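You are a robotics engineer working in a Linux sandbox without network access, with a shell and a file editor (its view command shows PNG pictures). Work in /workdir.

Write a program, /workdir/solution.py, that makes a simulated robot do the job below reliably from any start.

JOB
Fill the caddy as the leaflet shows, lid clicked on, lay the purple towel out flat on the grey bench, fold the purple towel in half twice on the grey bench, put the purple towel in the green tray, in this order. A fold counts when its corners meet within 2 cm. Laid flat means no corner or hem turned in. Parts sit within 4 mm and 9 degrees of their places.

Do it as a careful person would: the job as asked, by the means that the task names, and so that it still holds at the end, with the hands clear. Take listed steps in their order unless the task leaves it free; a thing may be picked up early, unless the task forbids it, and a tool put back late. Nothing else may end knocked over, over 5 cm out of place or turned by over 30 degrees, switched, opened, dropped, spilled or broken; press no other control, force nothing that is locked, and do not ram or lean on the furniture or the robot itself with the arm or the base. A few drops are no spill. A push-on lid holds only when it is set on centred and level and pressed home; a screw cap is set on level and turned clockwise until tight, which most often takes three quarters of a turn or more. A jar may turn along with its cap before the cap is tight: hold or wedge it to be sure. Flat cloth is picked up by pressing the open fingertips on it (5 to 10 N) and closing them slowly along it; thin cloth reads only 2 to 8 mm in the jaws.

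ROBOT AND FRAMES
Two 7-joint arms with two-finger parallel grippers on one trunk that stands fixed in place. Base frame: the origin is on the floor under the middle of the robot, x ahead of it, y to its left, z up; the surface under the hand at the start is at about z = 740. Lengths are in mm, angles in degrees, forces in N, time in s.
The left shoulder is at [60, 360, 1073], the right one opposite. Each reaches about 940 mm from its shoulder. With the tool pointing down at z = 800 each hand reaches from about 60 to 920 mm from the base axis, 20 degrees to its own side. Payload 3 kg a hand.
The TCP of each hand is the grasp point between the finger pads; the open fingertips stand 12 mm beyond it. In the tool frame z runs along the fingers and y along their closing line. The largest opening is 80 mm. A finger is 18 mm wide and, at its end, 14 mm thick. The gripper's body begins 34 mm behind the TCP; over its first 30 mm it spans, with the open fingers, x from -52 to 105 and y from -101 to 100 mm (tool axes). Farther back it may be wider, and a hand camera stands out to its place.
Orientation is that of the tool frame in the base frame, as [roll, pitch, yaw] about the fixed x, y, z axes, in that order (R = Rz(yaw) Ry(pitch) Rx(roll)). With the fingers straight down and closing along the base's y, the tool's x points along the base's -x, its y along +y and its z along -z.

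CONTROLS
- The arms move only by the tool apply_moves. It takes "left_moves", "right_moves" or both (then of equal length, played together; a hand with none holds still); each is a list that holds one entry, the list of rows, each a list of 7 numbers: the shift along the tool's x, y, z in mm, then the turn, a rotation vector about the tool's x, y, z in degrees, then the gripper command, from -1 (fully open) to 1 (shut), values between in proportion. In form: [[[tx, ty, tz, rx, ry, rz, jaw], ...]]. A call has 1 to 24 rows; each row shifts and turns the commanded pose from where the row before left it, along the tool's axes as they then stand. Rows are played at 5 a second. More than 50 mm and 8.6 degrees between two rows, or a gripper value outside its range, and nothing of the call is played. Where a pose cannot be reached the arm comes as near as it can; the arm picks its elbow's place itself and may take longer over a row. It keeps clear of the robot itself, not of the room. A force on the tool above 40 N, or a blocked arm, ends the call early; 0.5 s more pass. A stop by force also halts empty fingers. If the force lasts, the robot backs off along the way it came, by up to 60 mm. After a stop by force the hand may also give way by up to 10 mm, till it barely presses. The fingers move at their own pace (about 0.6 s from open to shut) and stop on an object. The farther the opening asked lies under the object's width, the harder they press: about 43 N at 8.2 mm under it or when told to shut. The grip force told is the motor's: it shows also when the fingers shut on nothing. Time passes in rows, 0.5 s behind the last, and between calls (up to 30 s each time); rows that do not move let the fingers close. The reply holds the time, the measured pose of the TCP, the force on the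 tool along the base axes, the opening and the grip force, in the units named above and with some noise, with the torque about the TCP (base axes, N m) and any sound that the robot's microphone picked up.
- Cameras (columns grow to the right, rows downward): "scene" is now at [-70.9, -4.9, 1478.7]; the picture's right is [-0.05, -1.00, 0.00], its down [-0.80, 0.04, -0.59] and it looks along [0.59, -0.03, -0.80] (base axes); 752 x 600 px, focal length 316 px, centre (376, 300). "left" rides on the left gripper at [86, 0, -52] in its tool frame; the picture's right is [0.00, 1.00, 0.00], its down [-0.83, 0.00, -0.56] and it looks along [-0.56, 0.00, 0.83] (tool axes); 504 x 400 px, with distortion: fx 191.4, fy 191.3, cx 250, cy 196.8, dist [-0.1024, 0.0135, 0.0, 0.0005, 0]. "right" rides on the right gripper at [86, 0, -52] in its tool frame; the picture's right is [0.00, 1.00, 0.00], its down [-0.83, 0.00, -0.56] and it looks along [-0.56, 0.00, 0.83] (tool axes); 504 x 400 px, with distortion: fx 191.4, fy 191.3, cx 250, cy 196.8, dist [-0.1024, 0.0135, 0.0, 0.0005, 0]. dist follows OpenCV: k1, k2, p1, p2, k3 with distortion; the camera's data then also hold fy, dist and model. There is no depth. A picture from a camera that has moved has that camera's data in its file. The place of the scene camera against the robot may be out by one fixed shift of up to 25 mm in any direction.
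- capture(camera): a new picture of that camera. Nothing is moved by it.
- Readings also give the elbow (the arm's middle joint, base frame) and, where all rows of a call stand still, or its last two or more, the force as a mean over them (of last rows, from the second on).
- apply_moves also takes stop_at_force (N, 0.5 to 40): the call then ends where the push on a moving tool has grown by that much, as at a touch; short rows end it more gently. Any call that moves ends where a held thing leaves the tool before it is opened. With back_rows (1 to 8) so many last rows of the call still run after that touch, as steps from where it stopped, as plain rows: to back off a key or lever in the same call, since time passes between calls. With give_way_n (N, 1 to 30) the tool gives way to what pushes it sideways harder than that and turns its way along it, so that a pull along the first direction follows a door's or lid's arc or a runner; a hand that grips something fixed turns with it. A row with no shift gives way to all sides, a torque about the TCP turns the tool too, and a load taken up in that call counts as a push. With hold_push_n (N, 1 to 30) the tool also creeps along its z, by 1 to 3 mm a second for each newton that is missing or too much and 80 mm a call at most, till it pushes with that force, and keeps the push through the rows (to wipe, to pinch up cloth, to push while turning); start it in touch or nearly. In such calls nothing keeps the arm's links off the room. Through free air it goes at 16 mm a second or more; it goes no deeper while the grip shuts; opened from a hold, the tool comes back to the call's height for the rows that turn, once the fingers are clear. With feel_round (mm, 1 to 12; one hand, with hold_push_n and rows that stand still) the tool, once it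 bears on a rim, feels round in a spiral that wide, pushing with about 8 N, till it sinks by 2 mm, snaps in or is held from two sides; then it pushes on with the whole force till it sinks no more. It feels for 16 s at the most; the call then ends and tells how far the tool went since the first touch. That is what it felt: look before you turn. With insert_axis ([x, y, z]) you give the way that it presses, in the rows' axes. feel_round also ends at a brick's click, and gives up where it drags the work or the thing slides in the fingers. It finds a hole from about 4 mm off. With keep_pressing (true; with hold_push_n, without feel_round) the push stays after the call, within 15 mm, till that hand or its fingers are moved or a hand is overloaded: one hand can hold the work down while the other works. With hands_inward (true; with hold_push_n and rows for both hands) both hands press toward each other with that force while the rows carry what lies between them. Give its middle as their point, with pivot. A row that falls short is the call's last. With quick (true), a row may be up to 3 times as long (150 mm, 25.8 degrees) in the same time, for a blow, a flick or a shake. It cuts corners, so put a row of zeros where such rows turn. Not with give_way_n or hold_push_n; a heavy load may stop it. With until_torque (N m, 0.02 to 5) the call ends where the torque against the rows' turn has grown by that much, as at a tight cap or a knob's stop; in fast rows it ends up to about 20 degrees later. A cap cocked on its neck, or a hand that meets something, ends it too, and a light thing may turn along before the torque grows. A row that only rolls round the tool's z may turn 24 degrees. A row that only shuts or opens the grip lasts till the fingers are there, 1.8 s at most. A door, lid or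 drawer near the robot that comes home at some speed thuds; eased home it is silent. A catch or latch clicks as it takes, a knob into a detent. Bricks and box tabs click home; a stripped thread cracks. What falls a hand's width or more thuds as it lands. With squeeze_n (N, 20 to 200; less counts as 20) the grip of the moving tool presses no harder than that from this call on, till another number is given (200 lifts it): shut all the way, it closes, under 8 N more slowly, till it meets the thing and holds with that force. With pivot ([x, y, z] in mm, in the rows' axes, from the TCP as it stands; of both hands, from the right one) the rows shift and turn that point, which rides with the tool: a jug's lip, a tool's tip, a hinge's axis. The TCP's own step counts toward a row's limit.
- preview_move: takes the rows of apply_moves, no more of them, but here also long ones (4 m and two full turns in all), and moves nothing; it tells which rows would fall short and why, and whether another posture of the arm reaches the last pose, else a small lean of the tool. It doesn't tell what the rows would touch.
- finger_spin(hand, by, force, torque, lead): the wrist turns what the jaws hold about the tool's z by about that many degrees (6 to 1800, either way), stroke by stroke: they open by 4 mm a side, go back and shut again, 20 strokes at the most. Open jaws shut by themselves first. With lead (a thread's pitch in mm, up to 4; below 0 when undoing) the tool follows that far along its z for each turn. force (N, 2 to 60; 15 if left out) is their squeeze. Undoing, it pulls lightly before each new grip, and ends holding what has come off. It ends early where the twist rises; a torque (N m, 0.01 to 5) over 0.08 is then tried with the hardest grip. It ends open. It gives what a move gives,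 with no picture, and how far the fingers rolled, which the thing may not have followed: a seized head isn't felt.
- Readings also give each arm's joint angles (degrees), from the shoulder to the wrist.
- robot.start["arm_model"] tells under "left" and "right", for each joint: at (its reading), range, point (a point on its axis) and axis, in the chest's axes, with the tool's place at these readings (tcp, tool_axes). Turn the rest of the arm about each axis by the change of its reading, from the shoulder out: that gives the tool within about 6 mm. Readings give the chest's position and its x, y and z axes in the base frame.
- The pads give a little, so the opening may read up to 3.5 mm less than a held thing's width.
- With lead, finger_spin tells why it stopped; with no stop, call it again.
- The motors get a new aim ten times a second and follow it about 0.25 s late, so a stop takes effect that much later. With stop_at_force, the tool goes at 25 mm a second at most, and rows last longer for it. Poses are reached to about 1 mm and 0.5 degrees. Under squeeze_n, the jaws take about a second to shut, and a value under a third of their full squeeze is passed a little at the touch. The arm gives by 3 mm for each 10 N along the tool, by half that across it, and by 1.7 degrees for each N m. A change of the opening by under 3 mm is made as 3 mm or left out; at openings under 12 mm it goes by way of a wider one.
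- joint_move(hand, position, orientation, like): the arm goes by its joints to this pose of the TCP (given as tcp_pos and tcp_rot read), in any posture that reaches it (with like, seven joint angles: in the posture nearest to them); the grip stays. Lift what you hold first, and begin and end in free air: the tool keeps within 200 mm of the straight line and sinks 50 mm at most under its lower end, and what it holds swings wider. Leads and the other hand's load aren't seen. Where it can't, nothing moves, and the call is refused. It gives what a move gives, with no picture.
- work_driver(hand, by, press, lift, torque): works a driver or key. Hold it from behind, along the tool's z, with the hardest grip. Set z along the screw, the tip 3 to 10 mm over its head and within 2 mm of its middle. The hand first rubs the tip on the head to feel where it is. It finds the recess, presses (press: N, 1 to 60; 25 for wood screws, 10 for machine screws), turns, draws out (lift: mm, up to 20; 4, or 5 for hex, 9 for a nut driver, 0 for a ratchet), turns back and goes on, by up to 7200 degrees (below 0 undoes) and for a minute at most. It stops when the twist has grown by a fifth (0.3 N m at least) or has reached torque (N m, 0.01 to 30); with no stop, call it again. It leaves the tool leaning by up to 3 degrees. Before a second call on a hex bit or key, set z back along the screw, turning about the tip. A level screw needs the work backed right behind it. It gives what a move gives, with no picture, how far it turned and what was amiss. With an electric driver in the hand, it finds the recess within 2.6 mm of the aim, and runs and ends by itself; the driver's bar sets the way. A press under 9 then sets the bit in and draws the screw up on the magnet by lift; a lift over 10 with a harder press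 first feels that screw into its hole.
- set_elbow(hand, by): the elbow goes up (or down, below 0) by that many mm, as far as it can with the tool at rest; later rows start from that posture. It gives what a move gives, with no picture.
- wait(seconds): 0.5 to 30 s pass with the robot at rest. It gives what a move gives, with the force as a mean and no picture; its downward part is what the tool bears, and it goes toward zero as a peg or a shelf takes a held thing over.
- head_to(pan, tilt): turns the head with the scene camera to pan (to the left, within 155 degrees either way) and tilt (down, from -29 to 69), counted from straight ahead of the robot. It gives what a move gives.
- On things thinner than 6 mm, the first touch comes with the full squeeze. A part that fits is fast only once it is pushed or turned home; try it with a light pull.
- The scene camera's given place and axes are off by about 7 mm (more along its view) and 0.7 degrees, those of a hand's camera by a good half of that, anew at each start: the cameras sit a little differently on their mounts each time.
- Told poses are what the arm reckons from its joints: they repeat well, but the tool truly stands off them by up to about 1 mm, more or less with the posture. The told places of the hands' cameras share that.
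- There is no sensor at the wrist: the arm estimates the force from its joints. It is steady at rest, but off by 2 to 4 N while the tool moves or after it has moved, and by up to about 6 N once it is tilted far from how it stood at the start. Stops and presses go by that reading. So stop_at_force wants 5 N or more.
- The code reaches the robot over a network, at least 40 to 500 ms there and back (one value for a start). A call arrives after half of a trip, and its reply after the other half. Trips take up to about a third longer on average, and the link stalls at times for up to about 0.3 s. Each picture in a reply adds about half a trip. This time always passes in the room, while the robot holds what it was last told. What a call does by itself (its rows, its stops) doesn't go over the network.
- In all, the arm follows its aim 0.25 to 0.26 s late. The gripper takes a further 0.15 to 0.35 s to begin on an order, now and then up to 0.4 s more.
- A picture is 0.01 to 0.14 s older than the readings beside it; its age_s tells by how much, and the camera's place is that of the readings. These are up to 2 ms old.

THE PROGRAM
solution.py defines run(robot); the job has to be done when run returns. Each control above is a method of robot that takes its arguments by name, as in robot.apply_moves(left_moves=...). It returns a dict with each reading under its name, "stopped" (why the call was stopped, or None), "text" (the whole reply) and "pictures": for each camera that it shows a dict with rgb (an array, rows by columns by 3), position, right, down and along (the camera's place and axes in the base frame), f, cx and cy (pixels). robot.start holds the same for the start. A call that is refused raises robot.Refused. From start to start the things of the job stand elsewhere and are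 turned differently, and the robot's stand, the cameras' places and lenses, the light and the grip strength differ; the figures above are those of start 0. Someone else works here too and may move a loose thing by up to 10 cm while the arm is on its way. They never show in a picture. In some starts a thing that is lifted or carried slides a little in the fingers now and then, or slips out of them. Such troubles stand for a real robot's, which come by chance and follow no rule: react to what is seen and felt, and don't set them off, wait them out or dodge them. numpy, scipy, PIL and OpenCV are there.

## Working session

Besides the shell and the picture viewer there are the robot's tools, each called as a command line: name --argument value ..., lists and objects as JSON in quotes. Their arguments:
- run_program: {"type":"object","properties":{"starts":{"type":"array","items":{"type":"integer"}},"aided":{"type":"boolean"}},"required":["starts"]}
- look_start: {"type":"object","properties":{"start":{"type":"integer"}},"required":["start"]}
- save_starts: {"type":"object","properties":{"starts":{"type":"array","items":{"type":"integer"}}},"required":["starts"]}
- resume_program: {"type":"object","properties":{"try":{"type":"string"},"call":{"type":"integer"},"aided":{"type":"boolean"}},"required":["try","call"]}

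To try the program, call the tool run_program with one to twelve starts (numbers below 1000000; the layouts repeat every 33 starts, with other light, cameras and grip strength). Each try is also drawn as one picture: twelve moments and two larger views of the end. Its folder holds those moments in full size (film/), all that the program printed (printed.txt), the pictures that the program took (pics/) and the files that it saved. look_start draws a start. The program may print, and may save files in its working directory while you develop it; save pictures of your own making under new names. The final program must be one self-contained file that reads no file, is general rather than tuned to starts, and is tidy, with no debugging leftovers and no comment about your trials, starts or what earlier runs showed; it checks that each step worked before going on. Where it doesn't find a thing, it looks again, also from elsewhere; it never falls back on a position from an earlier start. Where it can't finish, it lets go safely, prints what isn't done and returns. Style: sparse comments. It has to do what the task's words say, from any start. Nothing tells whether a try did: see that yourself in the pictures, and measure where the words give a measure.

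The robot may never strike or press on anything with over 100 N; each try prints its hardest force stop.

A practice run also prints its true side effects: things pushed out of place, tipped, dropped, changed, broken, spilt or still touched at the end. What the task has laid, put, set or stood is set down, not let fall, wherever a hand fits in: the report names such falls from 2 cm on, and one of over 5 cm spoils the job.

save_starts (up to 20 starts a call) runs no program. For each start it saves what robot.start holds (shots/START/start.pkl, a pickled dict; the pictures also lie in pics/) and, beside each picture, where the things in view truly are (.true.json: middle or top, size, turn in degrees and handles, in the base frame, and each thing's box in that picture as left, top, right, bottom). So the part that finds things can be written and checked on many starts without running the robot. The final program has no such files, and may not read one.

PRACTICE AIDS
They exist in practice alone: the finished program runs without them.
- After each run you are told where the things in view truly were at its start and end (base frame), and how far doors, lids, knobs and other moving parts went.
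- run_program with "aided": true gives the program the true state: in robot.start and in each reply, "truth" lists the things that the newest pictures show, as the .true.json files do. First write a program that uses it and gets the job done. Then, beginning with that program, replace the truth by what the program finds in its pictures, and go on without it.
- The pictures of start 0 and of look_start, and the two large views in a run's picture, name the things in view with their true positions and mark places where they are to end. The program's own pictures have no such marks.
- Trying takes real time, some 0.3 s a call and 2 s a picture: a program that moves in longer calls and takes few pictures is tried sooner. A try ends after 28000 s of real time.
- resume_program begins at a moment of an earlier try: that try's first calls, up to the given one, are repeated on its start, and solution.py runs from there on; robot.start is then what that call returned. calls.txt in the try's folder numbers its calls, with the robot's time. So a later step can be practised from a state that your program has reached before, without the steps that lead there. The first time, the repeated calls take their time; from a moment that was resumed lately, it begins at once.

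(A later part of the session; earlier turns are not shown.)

```bash
cd /workdir; cat src/70_towel.py
```

```text
# ---------------------------------------------------------------- the towel

LENGTH, WIDTH = 320.0, 278.0
PURPLE, GREEN = (268, 22, 0.17), (140, 32, 0.11)
FROM_HEM, FROM_SIDE = 25.0, 20.0
HANGING = BENCH + LENGTH + 15


class Slip(Exception):
    """The cloth is not in the fingers."""


class Patch:
    """The outline of something flat, anticlockwise and in steps of 2 mm, with the smallest box round it."""

    def __init__(self, edge):
        edge = ndimage.gaussian_filter1d(edge, 1.0, axis=0, mode="wrap")
        edge = edge if cv2.contourArea(edge.astype(np.float32), True) > 0 else edge[::-1]
        edge = np.vstack([edge, edge[:1]])
        run = vec(0, np.cumsum(np.linalg.norm(np.diff(edge, axis=0), axis=1)))
        self.edge = np.stack([np.interp(np.arange(0, run[-1], 2), run, axis) for axis in edge.T], 1)
        self.frame(wrap(cv2.minAreaRect(self.edge.astype(np.float32))[2], 90))

    def frame(self, yaw):
        self.yaw, self.axes = yaw, yawed(yaw)[:2, :2]
        local = self.edge @ self.axes
        self.low, self.high = np.percentile(local, 2, axis=0), np.percentile(local, 98, axis=0)
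        self.size, self.centre = self.high - self.low, self.axes @ (self.low + self.high) / 2
        return self

    def side(self, outward):
        """The middle of the side that faces that way, going by the middle part of it."""
        along = (self.edge - self.centre) @ outward
        near = (np.abs((self.edge - self.centre) @ across(outward)) < 35) & (along > 0)
        return self.centre + outward * (np.median(along[near]) if near.any() else along.max())

    def bluntness(self):
        """How far the outline stays away from the corners of its box."""
        local = self.edge @ self.axes
        return max(np.linalg.norm(local - corner, axis=1).min() for corner in itertools.product(*zip(self.low, self.high)))

    def corners(self):
        """For each square corner: how far along the outline it lies, its point, and the heading that halves it."""
        ahead, behind = (np.roll(self.edge, k, 0) - self.edge for k in (-16, 16))
        angles = np.degrees(np.arctan2(behind[:, 1], behind[:, 0]) - np.arctan2(ahead[:, 1], ahead[:, 0])) % 360
        found = []
        for i in np.flatnonzero((angles == ndimage.minimum_filter1d(angles, 31, mode="wrap")) & (np.abs(angles - 90) < 35)):
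            arms = [self.edge.take(i + sense * np.arange(4, 22), 0, mode="wrap") for sense in (1, -1)]
            ways = [unit(arm[-6:].mean(0) - arm[:6].mean(0)) for arm in arms]
            if abs(ways[0] @ ways[1]) < 0.6:
                normals = np.array([across(way) for way in ways])
                point = np.linalg.solve(normals, [arm.mean(0) @ normal for arm, normal in zip(arms, normals)])
                if norm(point - self.edge[i]) < 10:
                    found.append((2.0 * i, point, heading(ways[0] + ways[1])))
        return found

    def near_corners(self):
        """The left and the right corner of a short hem that lies open towards the robot, or None."""
        pairs = []
        for (start, left, left_inward), (end, right, right_inward) in itertools.permutations(self.corners(), 2):
            excess, askew = (end - start) % (2 * len(self.edge)) - WIDTH, wrap(heading(left - right) - 90)
            if abs(excess) < 30 and norm(left - right) > 180 and abs(askew) < 60:
                pairs.append((abs(excess) + abs(askew) / 3, (left, left_inward), (right, right_inward)))
        return min(pairs, key=lambda pair: pair[0])[1:] if pairs else None


class Folding:
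    """Spreads the towel beside the board, folds it twice and draws it into the tray."""

    def __init__(self, rig, room):
        self.rig, self.room, self.hands = rig, room, (rig.left, rig.right)
        board = room.floors["board"].hull
        self.near, self.middle = board[:, 0].min() - 16, board[:, 1].max() + 18 + WIDTH / 2
        self.towel = self.tray = None

    # -------- looking

    def observe(self, hand, colour, centre, height, level):
        """The outline of the largest thing of a colour, looking again until the whole of it shows."""
        for step in ((0, 0), (0, 0), (0, 120), (100, -60), (0, 0)):
            eye = vec(centre + step, BENCH + height)
            view = self.room.look_from(hand, [eye_at(eye, down(yaw, 20)) for yaw in (0, -25 * hand.chain.side)])
            for blob in blobs(view.coloured(*colour), 1500)[:1]:
                patch = Patch(view.on_level(outline(blob), BENCH + level))
                around = patch.centre + 1.06 * (patch.edge - patch.centre)
                if view.shows(np.c_[around, np.full(len(around), BENCH + level)]).all():
                    return patch
                centre = patch.centre
            height = min(height + 60, 440)
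        return None

    def see_towel(self, height=340, level=5, hand=None, centre=None):
        hand = hand or self.rig.right
        self.room.park(self.hands[hand is self.rig.left])
        if centre is None:
            centre = self.towel.centre if self.towel else vec(self.near + LENGTH / 2, self.middle)
        self.towel = self.observe(hand, PURPLE, centre, height, level)
        if self.towel is None:
            raise Trouble("the towel is not to be seen")
        return self.towel

    def see_tray(self):
        centre = self.tray.centre if self.tray else vec(self.near + 185, self.middle + 330)
        for height in (330, 420):
            tray = self.observe(self.rig.left, GREEN, centre, height, 17)
            if tray and np.abs(np.sort(tray.size) - [210, 250]).max() < 18:
                self.tray = tray
                return tray
        raise Trouble("the tray is not to be seen")

    def unmoved(self, hand):
        view = hand.look()
        edge = self.towel.edge
        normals = np.array([unit(across(step)) for step in np.roll(edge, -4, 0) - np.roll(edge, 4, 0)])
        inside = np.c_[edge + 14 * normals, np.full(len(edge), BENCH + 6)]
        inside = inside[view.shows(inside) & (np.linalg.norm(inside[:, :2] - view.tool.p[:2], axis=1) < 150)]
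        return len(inside) > 10 and view.sample(view.coloured(*PURPLE), view.pixels(inside)[None]).mean() > 0.85

    # -------- holding

    def pinch(self, grasps, opening, force, rows, drift=0.0):
        """Presses the open fingers on the cloth and closes them slowly, if it still lies where it was seen."""
        for hand, grasp in grasps.items():
            hand.jaws(opening)
            self.room.travel(hand, grasp.shifted(95 * UP), [grasp])
        if not self.unmoved(hand):
            raise Slip
        self.rig.move({hand: [grasp] for hand, grasp in grasps.items()}, mm=30)
        shares = vec(np.zeros(4), np.arange(1, rows + 1) / rows, 1, 1)
        ways = {hand: [(grasp.shifted(share * drift + 0.1 * (i % 2) * grasp.R[:, 0]), opening * (1 - share)) for i, share in enumerate(shares)]
                for hand, grasp in grasps.items()}
        if self.rig.move(ways, hold_push_n=force)["stopped"]:
            self.rig.move({hand: [(hand.aim, 0)] * 3 for hand in grasps})
        self.carry({hand: [hand.aim.at_height(BENCH + 50)] for hand in grasps}, 15)

    def carry(self, ways, mm):
        if self.rig.move(ways, mm=mm)["stopped"] or any(hand.gap < 1.3 for hand in ways):
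            raise Slip

    def let_go(self, hands, opening):
        self.rig.move({hand: [(hand.aim, opening)] * 3 + [hand.aim.shifted(70 * UP)] for hand in hands}, mm=25)

    def take_corners(self, corners):
        grasps = {}
        for hand, (point, inward) in zip(self.hands, corners):
            ahead = inward + 45 * hand.chain.side
            along = ahead - 90 * hand.chain.side
            grasps[hand] = Pose(vec(point + FROM_HEM * toward(ahead) + FROM_SIDE * toward(along), BENCH + 19), down(along))
        self.pinch(grasps, 40, 7, 12)

    def by_corners(self, stations, mm, lean=0.0, shifts=(0.0, 0.0)):
        """Carries the held hem through stations of x and z."""
        ways = {}
        for hand, shift in zip(self.hands, shifts):
            y = self.middle + hand.chain.side * (WIDTH / 2 - FROM_SIDE) + shift
            ways[hand] = [Pose([x, y, z], turn([0, lean, 0]) @ down(-90 * hand.chain.side)) for x, z in stations]
        self.carry(ways, mm)

    def drape(self, x, sense, length):
        """The way on which the hanging towel's lower hem brushes the bench near x and comes to trail behind."""
        return [(x + sense * on, HANGING - drop) for on, drop in ((0, 0), (15, 35), (65, 50), (length, length - 15))]

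    def trail(self, hand):
        """Lays the towel down by the one corner that is held, so that its hems come into view."""
        side = hand.chain.side
        way = [(330, -30, 1160), (300, -15, 1110), (35, 115, BENCH + 22)]
        hand.move(*[Pose([self.near + x, self.middle + side * y, z], down(-60 * side)) for x, y, z in way], mm=25)
        self.let_go([hand], 45)

    def recover(self):
        """Sets down whatever the fingers still hold."""
        holding = [hand for hand in self.hands if hand.opening == 0 and hand.gap > 1.3]
        for hand in self.hands:
            if hand not in holding:
                hand.move((hand.aim.shifted(40 * UP), 45))
                self.room.park(hand)
        if len(holding) == 1 and holding[0].aim.p[2] > BENCH + 130:
            self.trail(holding[0])
        elif holding:
            self.rig.move({hand: [hand.aim.at_height(BENCH + 40)] for hand in holding}, mm=20)
            self.let_go(holding, 45)

    # -------- the steps

    def lies_flat(self, towel):
        return np.abs(towel.size - [LENGTH, WIDTH]).max() < 9 and towel.bluntness() < 12 and area(towel.edge) > 0.96 * LENGTH * WIDTH

    def spread(self, towel):
        corners = towel.near_corners()
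        if corners is None:
            return self.shake_out(towel)
        self.take_corners(corners)
        end = self.near + 34
        way = self.drape(end + 330, -1, 330)
        self.by_corners([(end + 130, HANGING), way[0]], 32)
        self.by_corners(way[1:], 20)
        self.rig.move({hand: [(hand.aim.at_height(BENCH + 17), opening) for opening in (0, 15, 30, 45)] for hand in self.hands})
        self.let_go(self.hands, 55)

    def shake_out(self, towel):
        """Where no hem lies open: draws the towel out by one corner, or by its nearest point."""
        tip = towel.edge[towel.edge[:, 0].argmin()]
        _, point, inward = min(towel.corners(), key=lambda corner: corner[1][0], default=(0, tip, heading(towel.centre - tip)))
        hand = self.hands[point[1] < towel.centre[1]]
        self.room.park(self.hands[hand is self.rig.left])
        self.pinch({hand: Pose(vec(point + 30 * toward(inward), BENCH + 19), down(wrap(inward + 90, 180)))}, 40, 7, 12)
        self.trail(hand)

    def lower_corners(self, x):
        """The left and the right corner of the half that lies on the bench, if they lie open near x."""
        view = self.rig.right.look()
        found = [Patch(view.on_level(outline(blob), BENCH + 4)).edge for blob in blobs(view.coloured(*PURPLE), 300)]
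        edge = np.vstack([np.empty((0, 2)), *found])
        edge = edge[(np.abs(edge[:, 0] - x) < 60) & (np.abs(edge[:, 1] - self.middle) < WIDTH / 2 + 40)]
        if len(edge) < 100:
            return None
        hem = edge[np.abs(edge[:, 1] - self.middle) < WIDTH / 2 - 25]
        line = np.polyfit(hem[:, 1], hem[:, 0], 1)
        sides = [np.percentile(edge[edge[:, 0] < np.polyval(line, edge[:, 1]) + 35, 1], share) for share in (96, 4)]
        corners = np.c_[np.polyval(line, sides), sides]
        whole = all(np.linalg.norm(edge - corner, axis=1).min() < 10 for corner in corners) and abs(norm(corners[0] - corners[1]) - WIDTH) < 14
        return corners if whole and np.abs(corners[:, 0] - x).max() < 16 else None

    def fold_across(self, towel):
        """Hangs the towel by its near corners, lays one half down and brings the held hem back over it."""
        corners = towel.near_corners()
        if corners is None:
            raise Slip
        self.take_corners(corners)
        x = self.near + 45
        for _ in range(3):
            way = self.drape(x, 1, 210)
            self.by_corners(way[:1], 25)
            self.by_corners(way[1:], 20)
            corners = self.lower_corners(x + 12)
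            if corners is not None:
                break
        else:
            corners = np.array([[x + 12, self.middle]] * 2)
        hem, aside = corners.mean(0) - [0, self.middle]
        # The upper half is set off to the right, for it will lie on the inside of the second fold.
        shifts = aside - np.array([15.0, 11.0])
        self.by_corners([(hem + 160, BENCH + 132), (hem + 100, BENCH + 100)], 20, 12, 0.8 * shifts)
        self.by_corners([(hem + 50, BENCH + 50)], 20, 25, shifts)
        self.let_go(self.hands, 60)

    def fold_along(self, towel):
        """Carries the left end of the strip over to the right one."""
        hand, way = self.rig.right, -towel.axes[:, 1]
        end = towel.side(-way)

        def station(on, z, lean):
            return Pose(vec(end + on * way, BENCH + z), turn(vec(-lean * across(way), 0)) @ down(towel.yaw))

        self.pinch({hand: station(22, 21, 6)}, 60, 8, 17, vec(30 * way, 0))
        stop = WIDTH - 46
        self.carry({hand: [station(87, 95, 0), station(WIDTH / 2, 110, 10), station(stop - 25, 85, 20), station(stop, 50, 25)]}, 20)
        hand.move(*[(hand.aim, 40)] * 2, station(stop + 5, 100, 10), mm=25)

    def draw_in(self, towel, tray):
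        """Takes the pack by its second fold and draws it over the tray's rim."""
        hand, way, inward = self.rig.left, towel.axes[:, 1], tray.axes[:, 1]
        grip = towel.side(way) - 35 * way
        self.pinch({hand: Pose(vec(grip, BENCH + 34), down(towel.yaw))}, 70, 8, 14)
        rim = tray.size[1] / 2
        way = [(0, 60), (24, 38)] if (tray.centre - grip) @ inward < rim else [(-rim, 60), (0, 60), (24, 38)]
        self.carry({hand: [hand.aim.at_height(BENCH + 60)] + [Pose(vec(tray.centre + on * inward, BENCH + z), down(tray.yaw)) for on, z in way]}, 18)
        self.let_go([hand], 45)

    def attempt(self, step, *things):
        try:
            step(*things)
            return True
        except Slip:
            self.recover()
            return False

    def run(self):
        towel = self.see_towel()
        for _ in range(8):
            if not self.lies_flat(towel):
                self.attempt(self.spread, towel)
                towel = self.see_towel(centre=vec(self.near + LENGTH / 2, self.middle))
            elif self.attempt(self.fold_across, towel):
                towel = self.see_towel(260, 8, centre=vec(self.near + 135, self.middle))
                if np.abs(towel.size - [LENGTH / 2, WIDTH]).max() < 25:
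                    break
            else:
                towel = self.see_towel()
        else:
            raise Trouble("the towel could not be laid flat and folded")
        for _ in range(4):
            self.attempt(self.fold_along, towel)
            towel = self.see_towel(260, 10)
            if towel.size[1] < WIDTH - 30:
                break
        for _ in range(3):
            self.attempt(self.draw_in, towel, self.see_tray())
            towel, tray = self.see_towel(300, 14, self.rig.left, self.tray.centre), self.see_tray()
            if np.all(np.abs((towel.edge - tray.centre) @ tray.axes) < tray.size / 2):
                return
        raise Trouble("the towel does not lie in the tray")
```

```bash
cd /workdir; cat src/20_rig.py | head -5; cat src/30_view.py src/40_room.py src/45_search.py
```

```text
class Hand:
    def __init__(self, rig, name):
        self.rig, self.name = rig, name


# ---------------------------------------------------------------- pictures

# Hue and saturation, or a range of saturations.
COLOURS = {"wood": (36, 0.47), "cream": (22, 0.14), "white": (45, 0.05), "leaf": (122, 0.19), "mint": (142, 0.28), "amber": (38, 0.66),
           "pink": (338, 0.18), "maroon": (5, 0.28), "red": (347, 0.60), "blue": (216, 0.28, 0.65)}
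PALE = ("cream", "white")


class Piece:
    """A convex piece of a thing, or a flat mark on it."""

    def __init__(self, points, colour=None):
        self.points, self.colour = points, colour
        self.solid = np.ptp(points[:, 2]) > 0.5
        if self.solid:
            self.faces = np.unique(ConvexHull(points).equations.round(3), axis=0)

    def hides(self, pose, eye, points):
        back = pose.inv()
        eye = back(eye)
        rays = back(points) - eye
        lengths = np.linalg.norm(rays, axis=1)
        slope = rays / lengths[:, None] @ self.faces[:, :3].T
        cuts = -(self.faces[:, :3] @ eye + self.faces[:, 3]) / np.where(slope == 0, 1e-9, slope)
        enter, leave = np.where(slope < 0, cuts, 0).max(1), np.where(slope >= 0, cuts, np.inf).min(1)
        return (enter < leave) & (enter < lengths - 4)


FINGER = [Piece(cuboid(9, 7, -9, 11) + [0, 7, 0]), Piece(np.vstack([cuboid(9, 7, -6) + [0, 10, 0], cuboid(11, 10, -26, -36) + [0, 17, 0]]))]
PALM = Piece(cuboid(21, 130, -35, -70))


class View:
    """One picture of a hand camera. The hand's mount correction is applied to its told place."""

    def __init__(self, picture, hand, tool, gap):
        self.hand, self.tool = hand, tool
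        self.told = Pose(picture["position"], Rotation.from_matrix(np.array([picture[k] for k in ("right", "down", "along")]).T).as_matrix())
        self.matrix = np.array([[picture["f"], 0, picture["cx"]], [0, picture.get("fy", picture["f"]), picture["cy"]], [0, 0, 1]], float)
        self.dist = np.array(picture.get("dist", np.zeros(5)), float)
        self.gripper = [(PALM, tool)] + [(piece, tool * Pose([0, side * gap / 2, 0], yawed(90 - 90 * side))) for side in (1, -1) for piece in FINGER]
        rgb = cv2.GaussianBlur(picture["rgb"].astype(np.float32), (0, 0), 0.6)
        self.rgb = rgb * self.white_balance(rgb)
        self.hue, self.sat, self.val = cv2.split(cv2.cvtColor(cv2.GaussianBlur(self.rgb, (0, 0), 0.7) / 255, cv2.COLOR_RGB2HSV))
        self.maps = {}

    @staticmethod
    def white_balance(rgb):
        """Takes the commonest near-neutral tint for grey."""
        samples = rgb[:260:4, ::4].reshape(-1, 3) + 1
        tints = np.log(samples) - np.log(samples).mean(1, keepdims=True)
        grey = np.zeros(3)
        for spread in (0.25, 0.12, 0.07):
            weights = np.exp(-((tints - grey) ** 2).sum(1) / spread ** 2) * (samples.mean(1) > 25) + 1e-9
            grey = weights @ tints / weights.sum()
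        return np.exp(-grey).astype(np.float32)

    def likeness(self, colour):
        if colour not in self.maps:
            hue, *depths = COLOURS[colour]
            angle, sat = np.radians(self.hue - hue), np.clip(self.sat, depths[0], depths[-1])
            depth, tint = self.sat * np.cos(angle) - sat, self.sat * np.sin(angle)
            self.maps[colour] = 1 / (1 + ((depth / (0.05 + 0.27 * sat)) ** 2 + (tint / (0.045 + 0.12 * sat)) ** 2) ** 2)
        return self.maps[colour]

    def camera(self, mount=None):
        mount = self.hand.mount if mount is None else mount
        return self.told * Pose(mount[:3], turn(mount[3:]))

    def rays(self, points, mount=None):
        local = self.camera(mount).inv()(points)
        return np.clip(local[..., :2] / np.maximum(local[..., 2:], 1), -2.5, 2.5)

    def pixels(self, points, mount=None):
        x, y = np.moveaxis(self.rays(points, mount), -1, 0)
        k1, k2, p1, p2, k3 = self.dist
        r = x * x + y * y
        gain = 1 + r * (k1 + r * (k2 + r * k3))
        x, y = x * gain + 2 * p1 * x * y + p2 * (r + 2 * x * x), y * gain + p1 * (r + 2 * y * y) + 2 * p2 * x * y
        return np.stack([x, y], -1) * self.matrix.diagonal()[:2] + self.matrix[:2, 2]

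    def on_level(self, pixels, z):
        flat = cv2.undistortPointsIter(np.asarray(pixels, float).reshape(-1, 1, 2), self.matrix, self.dist, None, None, (3, 30, 1e-4))[:, 0]
        camera = self.camera()
        rays = np.c_[flat, np.ones(len(flat))] @ camera.R.T
        return (camera.p + rays * ((z - camera.p[2]) / np.minimum(rays[:, 2:], -0.05)))[:, :2]

    @staticmethod
    def sample(image, pixels):
        return cv2.remap(np.asarray(image, np.float32), np.asarray(pixels, np.float32), None, cv2.INTER_LINEAR, borderMode=cv2.BORDER_REPLICATE)

    def shows(self, points, screens=()):
        """Which points are in the picture, and not behind the gripper or the screens."""
        pixels, eye = self.pixels(points), self.camera().p
        seen = np.all((pixels > 3) & (pixels < np.array(self.val.shape[::-1]) - 4), axis=-1)
        for piece, pose in [*self.gripper, *screens]:
            seen &= ~piece.hides(pose, eye, points)
        return seen

    def coloured(self, hue, spread, sat=0.25, val=0.08):
        return (np.abs(wrap(self.hue - hue)) < spread) & (self.sat > sat) & (self.val > val)

    def contour(self, piece, pose, screens):
        """Visible points on a piece's outline, with the outward directions in the picture."""
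        corners = pose(piece.points)
        corners = corners[hull_order(self.rays(corners))]
        corners = np.vstack([corners, corners[:1]])
        run = vec(0, np.cumsum(np.linalg.norm(np.diff(self.pixels(corners), axis=0), axis=1) + 1e-6))
        count = int(np.clip(run[-1] / 3, 12, 110))
        stations = (np.arange(count) + 0.5) * run[-1] / count
        points, ahead = (np.stack([np.interp(at, run, axis) for axis in corners.T], 1) for at in (stations, stations + 0.2))
        tangent = self.pixels(ahead) - self.pixels(points)
        normals = tangent[:, ::-1] * [1, -1] / (np.linalg.norm(tangent, axis=1, keepdims=True) + 1e-9)
        margin = 1.2 * normals @ self.camera().R[:, :2].T
        screens = [screen for screen in screens if screen[0] is not piece]
        seen = self.shows(np.vstack([points + margin, points - margin]), screens).reshape(2, -1).all(0)
        return points[seen], normals[seen], count

    def edges(self, piece, points, normals, reach):
        """Along each normal: how far off the likeliest edge of the piece lies, in pixels, and how well it fits."""
        span = np.ceil(np.clip(reach * self.matrix[0, 0] / norm(points.mean(0) - self.camera().p), 1.5, 14))
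        steps = np.arange(-span - 2, span + 2.1, 0.5)
        lines = self.pixels(points)[:, None] + normals[:, None] * steps[:, None]
        sideways = normals[:, None, ::-1] * [1, -1]
        profile = np.log(sum(self.sample(self.rgb, lines + k * sideways) for k in (-1, 0, 1)) / 3 + 12)
        change = profile[:, :-8] - profile[:, 8:]
        merit = np.minimum(np.linalg.norm(change, axis=2) / 0.22, 1)
        if piece.colour:
            inside = self.sample(self.likeness(piece.colour), lines)
            merit *= inside[:, :-8] * (change.sum(2) > 0 if piece.colour in PALE else 1 - 0.6 * inside[:, 8:])
        profile = np.exp(profile)
        slope = np.linalg.norm(profile[:, 2:] - profile[:, :-2], axis=2)
        before, here, after = slope[:, 2:-4], slope[:, 3:-3], slope[:, 4:-2]
        peaks = (here >= before) & (here >= after)
        ranks = peaks * merit * np.sqrt(here) * np.exp(-(steps[4:-4] / span) ** 2)
        best = np.arange(len(points)), ranks.argmax(1)
        shift = 0.25 * (before - after)[best] / np.minimum((before + after - 2 * here)[best], -1e-6)
        return steps[4:-4][best[1]] + np.clip(shift, -0.5, 0.5), merit[best] * peaks[best]


def blobs(mask, least):
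    labels, count = ndimage.label(mask)
    sizes = np.bincount(labels.ravel(), minlength=count + 1)
    return [labels == i for i in np.argsort(-sizes) if i and sizes[i] >= least]


def outline(mask):
    contours = cv2.findContours(mask.astype(np.uint8), cv2.RETR_EXTERNAL, cv2.CHAIN_APPROX_NONE)[0]
    return max(contours, key=len)[:, 0].astype(float)


def area(polygon):
    return float(cv2.contourArea(np.asarray(polygon, np.float32)))


def fit(pieces, pose, views, spread, screens=(), anchor=None, reaches=(6, 3, 1.5, 1), calibrate=False):
    """Draws a thing's outlines onto the edges in the views. Returns its pose and the share of the outline that was found.

    spread is how far it may move along and about the anchor's axes; calibrate corrects the camera's mount too."""
    anchor = anchor or Pose(pose.p)
    hand, local = views[0].hand, anchor.inv() * pose
    spread = vec(spread, [4, 4, 4, 0.4, 0.4, 0.4] if calibrate else [])
    x, score = vec(np.zeros(6), hand.mount if calibrate else []), 0.0

    def placed(x):
        return anchor * Pose(x[:3], turn(x[3:6])) * local

    for reach in reaches:
        pose, seen, merits, whole = placed(x), [], [], 0
        hiding = [*screens, *((piece, pose) for piece in pieces if piece.solid)]
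        for view in views:
            found = []
            for piece in pieces:
                points, normals, count = view.contour(piece, pose, hiding)
                whole += count
                if len(points):
                    offsets, merit = view.edges(piece, points, normals, reach)
                    found.append(np.c_[pose.inv()(points), normals, view.pixels(points) + normals * offsets[:, None]])
                    merits.append(merit)
            if found:
                seen.append((view, np.vstack(found)))
        if not seen:
            return pose, 0.0

        def misses(x):
            return np.hstack([((view.pixels(placed(x)(found[:, :3]), x[6:] if calibrate else None) - found[:, 5:]) * found[:, 3:5]).sum(1)
                              for view, found in seen])

        merit, miss = np.hstack(merits), misses(x)
        slopes = np.stack([(misses(x + 0.01 * e) - miss) / 0.01 for e in np.eye(len(x))], 1)
        step = np.zeros(len(x))
        for tolerance in (reach + 0.5, 0.5 * reach + 0.4, 0.3 * reach + 0.4, 0.2 * reach + 0.4):
            weighted = slopes.T * (merit / (1 + ((miss + slopes @ step) / tolerance) ** 2))
            step = -np.linalg.solve(weighted @ slopes + np.diag(spread ** -2), weighted @ miss + x / spread ** 2)
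        x = x + step
        score = float((merit * (np.abs(miss + slopes @ step) < 1.5)).sum() / max(len(merit), 0.3 * whole))
        if calibrate:
            hand.mount = x[6:]
    return placed(x), score


# ---------------------------------------------------------------- keeping clear

GRIPPER_BODY = np.vstack([lattice((-24, 24), (-102, 102), (-34, -34)), lattice((-31, 31), (-102, 102), (-62, -62)),
                          lattice((-54, -26), (-20, 20), (-44, -44)), lattice((70, 110), (-20, 20), (-43, -43)),
                          lattice((30, 112), (-20, 20), (-68, -68)), lattice((-54, -54), (-20, 20), (-90, -50)), ring(52, -100), ring(60, -150), ring(55, -240)])
TAME = 40.0


@functools.lru_cache(64)
def gripper_points(opening):
    finger = np.vstack([lattice((-w, w), (0, thick), (z, z), step=5) for z, w, thick in ((TIP, 9, 14), (-8, 11, 17), (-28, 13, 26))])
    finger[:, 1] += opening / 2
    return np.vstack([finger, finger * [1, -1, 1], GRIPPER_BODY])


class Prism:
    """The space under some points."""

    def __init__(self, points):
        self.hull = points[hull_order(points), :2]
        self.top = float(points[:, 2].max())
        self.centre = self.hull.mean(0)
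        self.radius = float(np.linalg.norm(self.hull - self.centre, axis=1).max())
        sides = [unit(across(a - b)) for a, b in zip(self.hull, np.roll(self.hull, -1, 0))]
        self.normals = np.array(sides + [toward(angle) for angle in range(0, 360, 45)])
        self.offsets = (self.hull @ self.normals.T).max(0)

    def aside(self, points):
        return (self.normals @ points[:, :2].T - self.offsets[:, None]).max(0)

    def near(self, points, within):
        return points[(np.abs(points[:, 0] - self.centre[0]) < self.radius + within) & (np.abs(points[:, 1] - self.centre[1]) < self.radius + within)]

    def distance(self, points, most=30.0):
        points = self.near(points[points[:, 2] < self.top + most], most)
        return float(np.maximum(self.aside(points), points[:, 2] - self.top).min(initial=most))


class Room:
    """What is known to stand about, and ways for the hands that keep clear of it."""

    def __init__(self, rig):
        self.rig = rig
        right = rig.right
        self.wall = min(-540.0, right.pose(gripper_points(80))[:, 1].min() - 15, right.chain.outermost(right.joints) - 15)
        self.floors, self.seen = {}, {}
        self.things = {"robot": [Prism(ring(70, 1150) + vec(chain.shoulder[:2], 0)) for chain in rig.chains.values()]}

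    def note(self, thing, pose):
        thing.pose = pose
        solids = [piece for piece in thing.pieces if piece.solid]
        self.seen[thing.name] = [(piece, pose) for piece in solids]
        self.things[thing.name] = [Prism(pose(piece.points)) for piece in solids]

    def forget(self, name):
        self.things.pop(name, None)
        self.seen.pop(name, None)

    def screens(self, *but):
        return [screen for name, screens in self.seen.items() if name not in but for screen in screens]

    def level(self, places):
        """The height of what a thing at these places would lie on."""
        return np.max([np.full(len(places), BENCH)] + [(floor.aside(places) < 0) * floor.top for floor in self.floors.values()], axis=0)

    def obstacles(self, but=()):
        return [prism for name, prisms in self.things.items() if name not in but for prism in prisms]

    def clearance(self, points, but=()):
        if points[:, 2].min() < BENCH + 1 or any(floor.distance(points, 2) < 1 for floor in self.floors.values()):
            return -1.0
        return min([points[:, 1].min() - self.wall - 4] + [prism.distance(points) for prism in self.obstacles(but)])

    def headroom(self, poses, body, margin, but=()):
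        """The lowest height at which the tool can pass over these poses; infinite if it would meet the wall."""
        way = poses[:1] + [step for a, b in zip(poses, poses[1:]) for step in a.steps_to(b, a.count_to(b, 12, 6))]
        points = np.vstack([pose.at_height(0)(body) for pose in way])
        if points[:, 1].min() < min(self.wall + 5, poses[0](body)[:, 1].min() - 1 if poses[1:] else np.inf):
            return np.inf
        height = BENCH + margin - points[:, 2].min()
        for prism in self.obstacles(but) + list(self.floors.values()):
            near = prism.near(points, 10)
            height = max(height, prism.top + margin - near[prism.aside(near) < 10, 2].min(initial=np.inf))
        return height

    def twist(self, hand, postures):
        """How contorted the arm gets in these postures; infinite if it cannot take them or would touch the wall."""
        chain = hand.chain
        if postures is None or any(chain.slack(q) < 1.5 or (chain.side < 0 and chain.outermost(q) < self.wall + 8) for q in postures):
            return np.inf
        return max(max(abs(q[2]), abs(q[4]) - 55) for q in postures)

    def posture_for(self, hand, poses):
        """The least contorted posture from which these poses can be passed, and its twist."""
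        best = None, np.inf
        for inward in (0, 60, 120, 220):
            q = hand.chain.posture(poses[0], inward)
            if q is not None and best[1] > abs(q[2]):
                best = min(best, (q, self.twist(hand, hand.chain.follow(q, poses[1:]))), key=lambda one: one[1])
            if best[1] < TAME:
                break
        return best

    def travel(self, hand, goal, then=(), margin=25.0, but=(), mm=45.0):
        """Goes up, over and down to a pose, in a posture from which the poses in then can be reached."""
        chain, start = hand.chain, hand.aim
        body = np.vstack([gripper_points(hand.opening), hand.load])
        for bends in ([], [Pose(start.p, goal.R)], [Pose(goal.p, start.R)]):
            height = self.headroom([start, *bends, goal], body, margin, but)
            if height < np.inf:
                way = [pose.at_height(max(height, pose.p[2])) for pose in (start, *bends, goal)] + [goal]
                if self.twist(hand, chain.follow(hand.joints, way + list(then))) < TAME:
                    return hand.move(*way, mm=mm)
        for limit, lift in itertools.product((TAME, 180), (0, 45, 100, 160)):
            height = max(self.headroom([pose], body, margin, but) for pose in (start, goal)) + lift
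            if height == np.inf:
                break
            risen, over = (pose.at_height(max(height, pose.p[2])) for pose in (start, goal))
            rise, (q, twist) = chain.follow(hand.joints, [risen]), self.posture_for(hand, [over, goal, *then])
            if rise is None or twist > limit:
                continue
            sweep = np.linspace(rise[-1], q, 30)
            if all(self.clearance(chain.forward(p)[0](body), but) > 0.7 * margin for p in sweep) and self.twist(hand, sweep) < np.inf:
                replies = [hand.move(risen, mm=mm), hand.swing(over, q)]
                if replies[1]:
                    replies.append(hand.move(goal, mm=mm))
                    return next((reply for reply in replies if reply["stopped"]), replies[-1])
                start = hand.aim
        raise Trouble(f"the {hand.name} hand cannot reach {goal.p.round()}")

    def park(self, hand):
        self.travel(hand, Pose([430, hand.chain.side * 340, 1040], down(0)))

    def look_from(self, hand, poses):
        """Takes a picture from the first of these poses that can be reached, or from higher up."""
        body = np.vstack([gripper_points(hand.opening), hand.load])
        for pose in poses:
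            height = self.headroom([pose], body, 15)
            if height < np.inf:
                try:
                    self.travel(hand, pose.at_height(max(height, pose.p[2])), margin=15)
                except Trouble:
                    continue
                return hand.look()
        raise Trouble(f"the {hand.name} hand cannot get to a place to look from")


def eye_at(point, R):
    """The tool's pose that brings its camera to this point."""
    return Pose(point - R @ [86, 0, -52], R)


# ---------------------------------------------------------------- finding things

class Thing:
    """Its frame stands in the middle of its foot."""

    def __init__(self, name, pieces):
        self.name, self.pieces, self.pose = name, pieces, None
        self.points = np.vstack([piece.points for piece in pieces])
        self.height = float(self.points[:, 2].max())
        self.middle = vec(0, 0, self.height / 2)

    def stencils(self, rest, cell):
        """For each coloured piece: its colour, its height, and a stencil that answers to it as seen from above."""
        half = int(np.abs(rest(self.points)[:, :2]).max() / cell) + 6
        covered = np.zeros((2 * half + 1, 2 * half + 1), np.uint8)
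        for piece in sorted(self.pieces, key=lambda piece: (-rest(piece.points)[:, 2].max(), piece.solid)):
            points = rest(piece.points)
            whole = cv2.fillConvexPoly(covered * 0, ((points[hull_order(points), :2] / cell + half) * 16).astype(np.int32), 1, cv2.LINE_8, 4)
            inside, around = whole & ~covered, cv2.dilate(whole, np.ones((9, 9))) - cv2.dilate(whole, np.ones((3, 3)))
            covered |= whole
            if piece.colour and inside.sum() > 0.3 * whole.sum():
                yield piece.colour, round(points[:, 2].mean() / 3) * 3, (inside / inside.sum() - 0.8 * around / around.sum()).astype(np.float32)

    def search(self, views, room, turns, spread, cell=2.5):
        """The likeliest pose of the thing lying or standing in one of these ways, and how well it fits."""
        grid = np.stack(np.meshgrid(np.arange(250, 740, cell), np.arange(-650, 200, cell)), -1)
        floor = room.level(grid.reshape(-1, 2)).reshape(grid.shape[:2])
        maps, rests = {}, [Pose(-vec((R @ self.middle)[:2], (self.points @ R.T)[:, 2].min()), R) for R in turns]

        def evidence(colour, height):
            total, count = 0, 0
            for view in views:
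                pixels = view.pixels(np.dstack([grid, floor + height]))
                within = np.all((pixels > 0) & (pixels < [view.val.shape[1], 0.82 * view.val.shape[0]]), axis=-1)
                light = np.clip(view.val / np.percentile(view.val, 80) - 0.5, 0, 1) if colour in PALE else 1
                total, count = total + within * view.sample(view.likeness(colour) * light, pixels), count + within
            return (total / np.maximum(count, 1)).astype(np.float32)

        best, which = np.full(floor.shape, -1.0), np.zeros(floor.shape, int)
        for i, rest in enumerate(rests):
            answer = 0
            for colour, height, stencil in self.stencils(rest, cell):
                if (colour, height) not in maps:
                    maps[colour, height] = evidence(colour, height)
                answer = answer + cv2.filter2D(maps[colour, height], -1, stencil)
            best, which = np.maximum(best, answer), np.where(answer > best, i, which)
        for _, pose in room.screens(self.name, "caddy", "jar" if self.name == "lid" else ""):
            best[np.linalg.norm(grid - pose.p[:2], axis=-1) < 12] = -1
        found = []
        for _ in range(3):
            at = np.unravel_index(best.argmax(), best.shape)
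            pose = rests[which[at]].shifted(vec(grid[at], floor[at]))
            found.append(fit(self.pieces, pose, views, spread, room.screens(self.name), Pose(pose(self.middle))))
            best[np.linalg.norm(grid - grid[at], axis=-1) < 18] = -1
        return max(found, key=lambda one: one[1])
```

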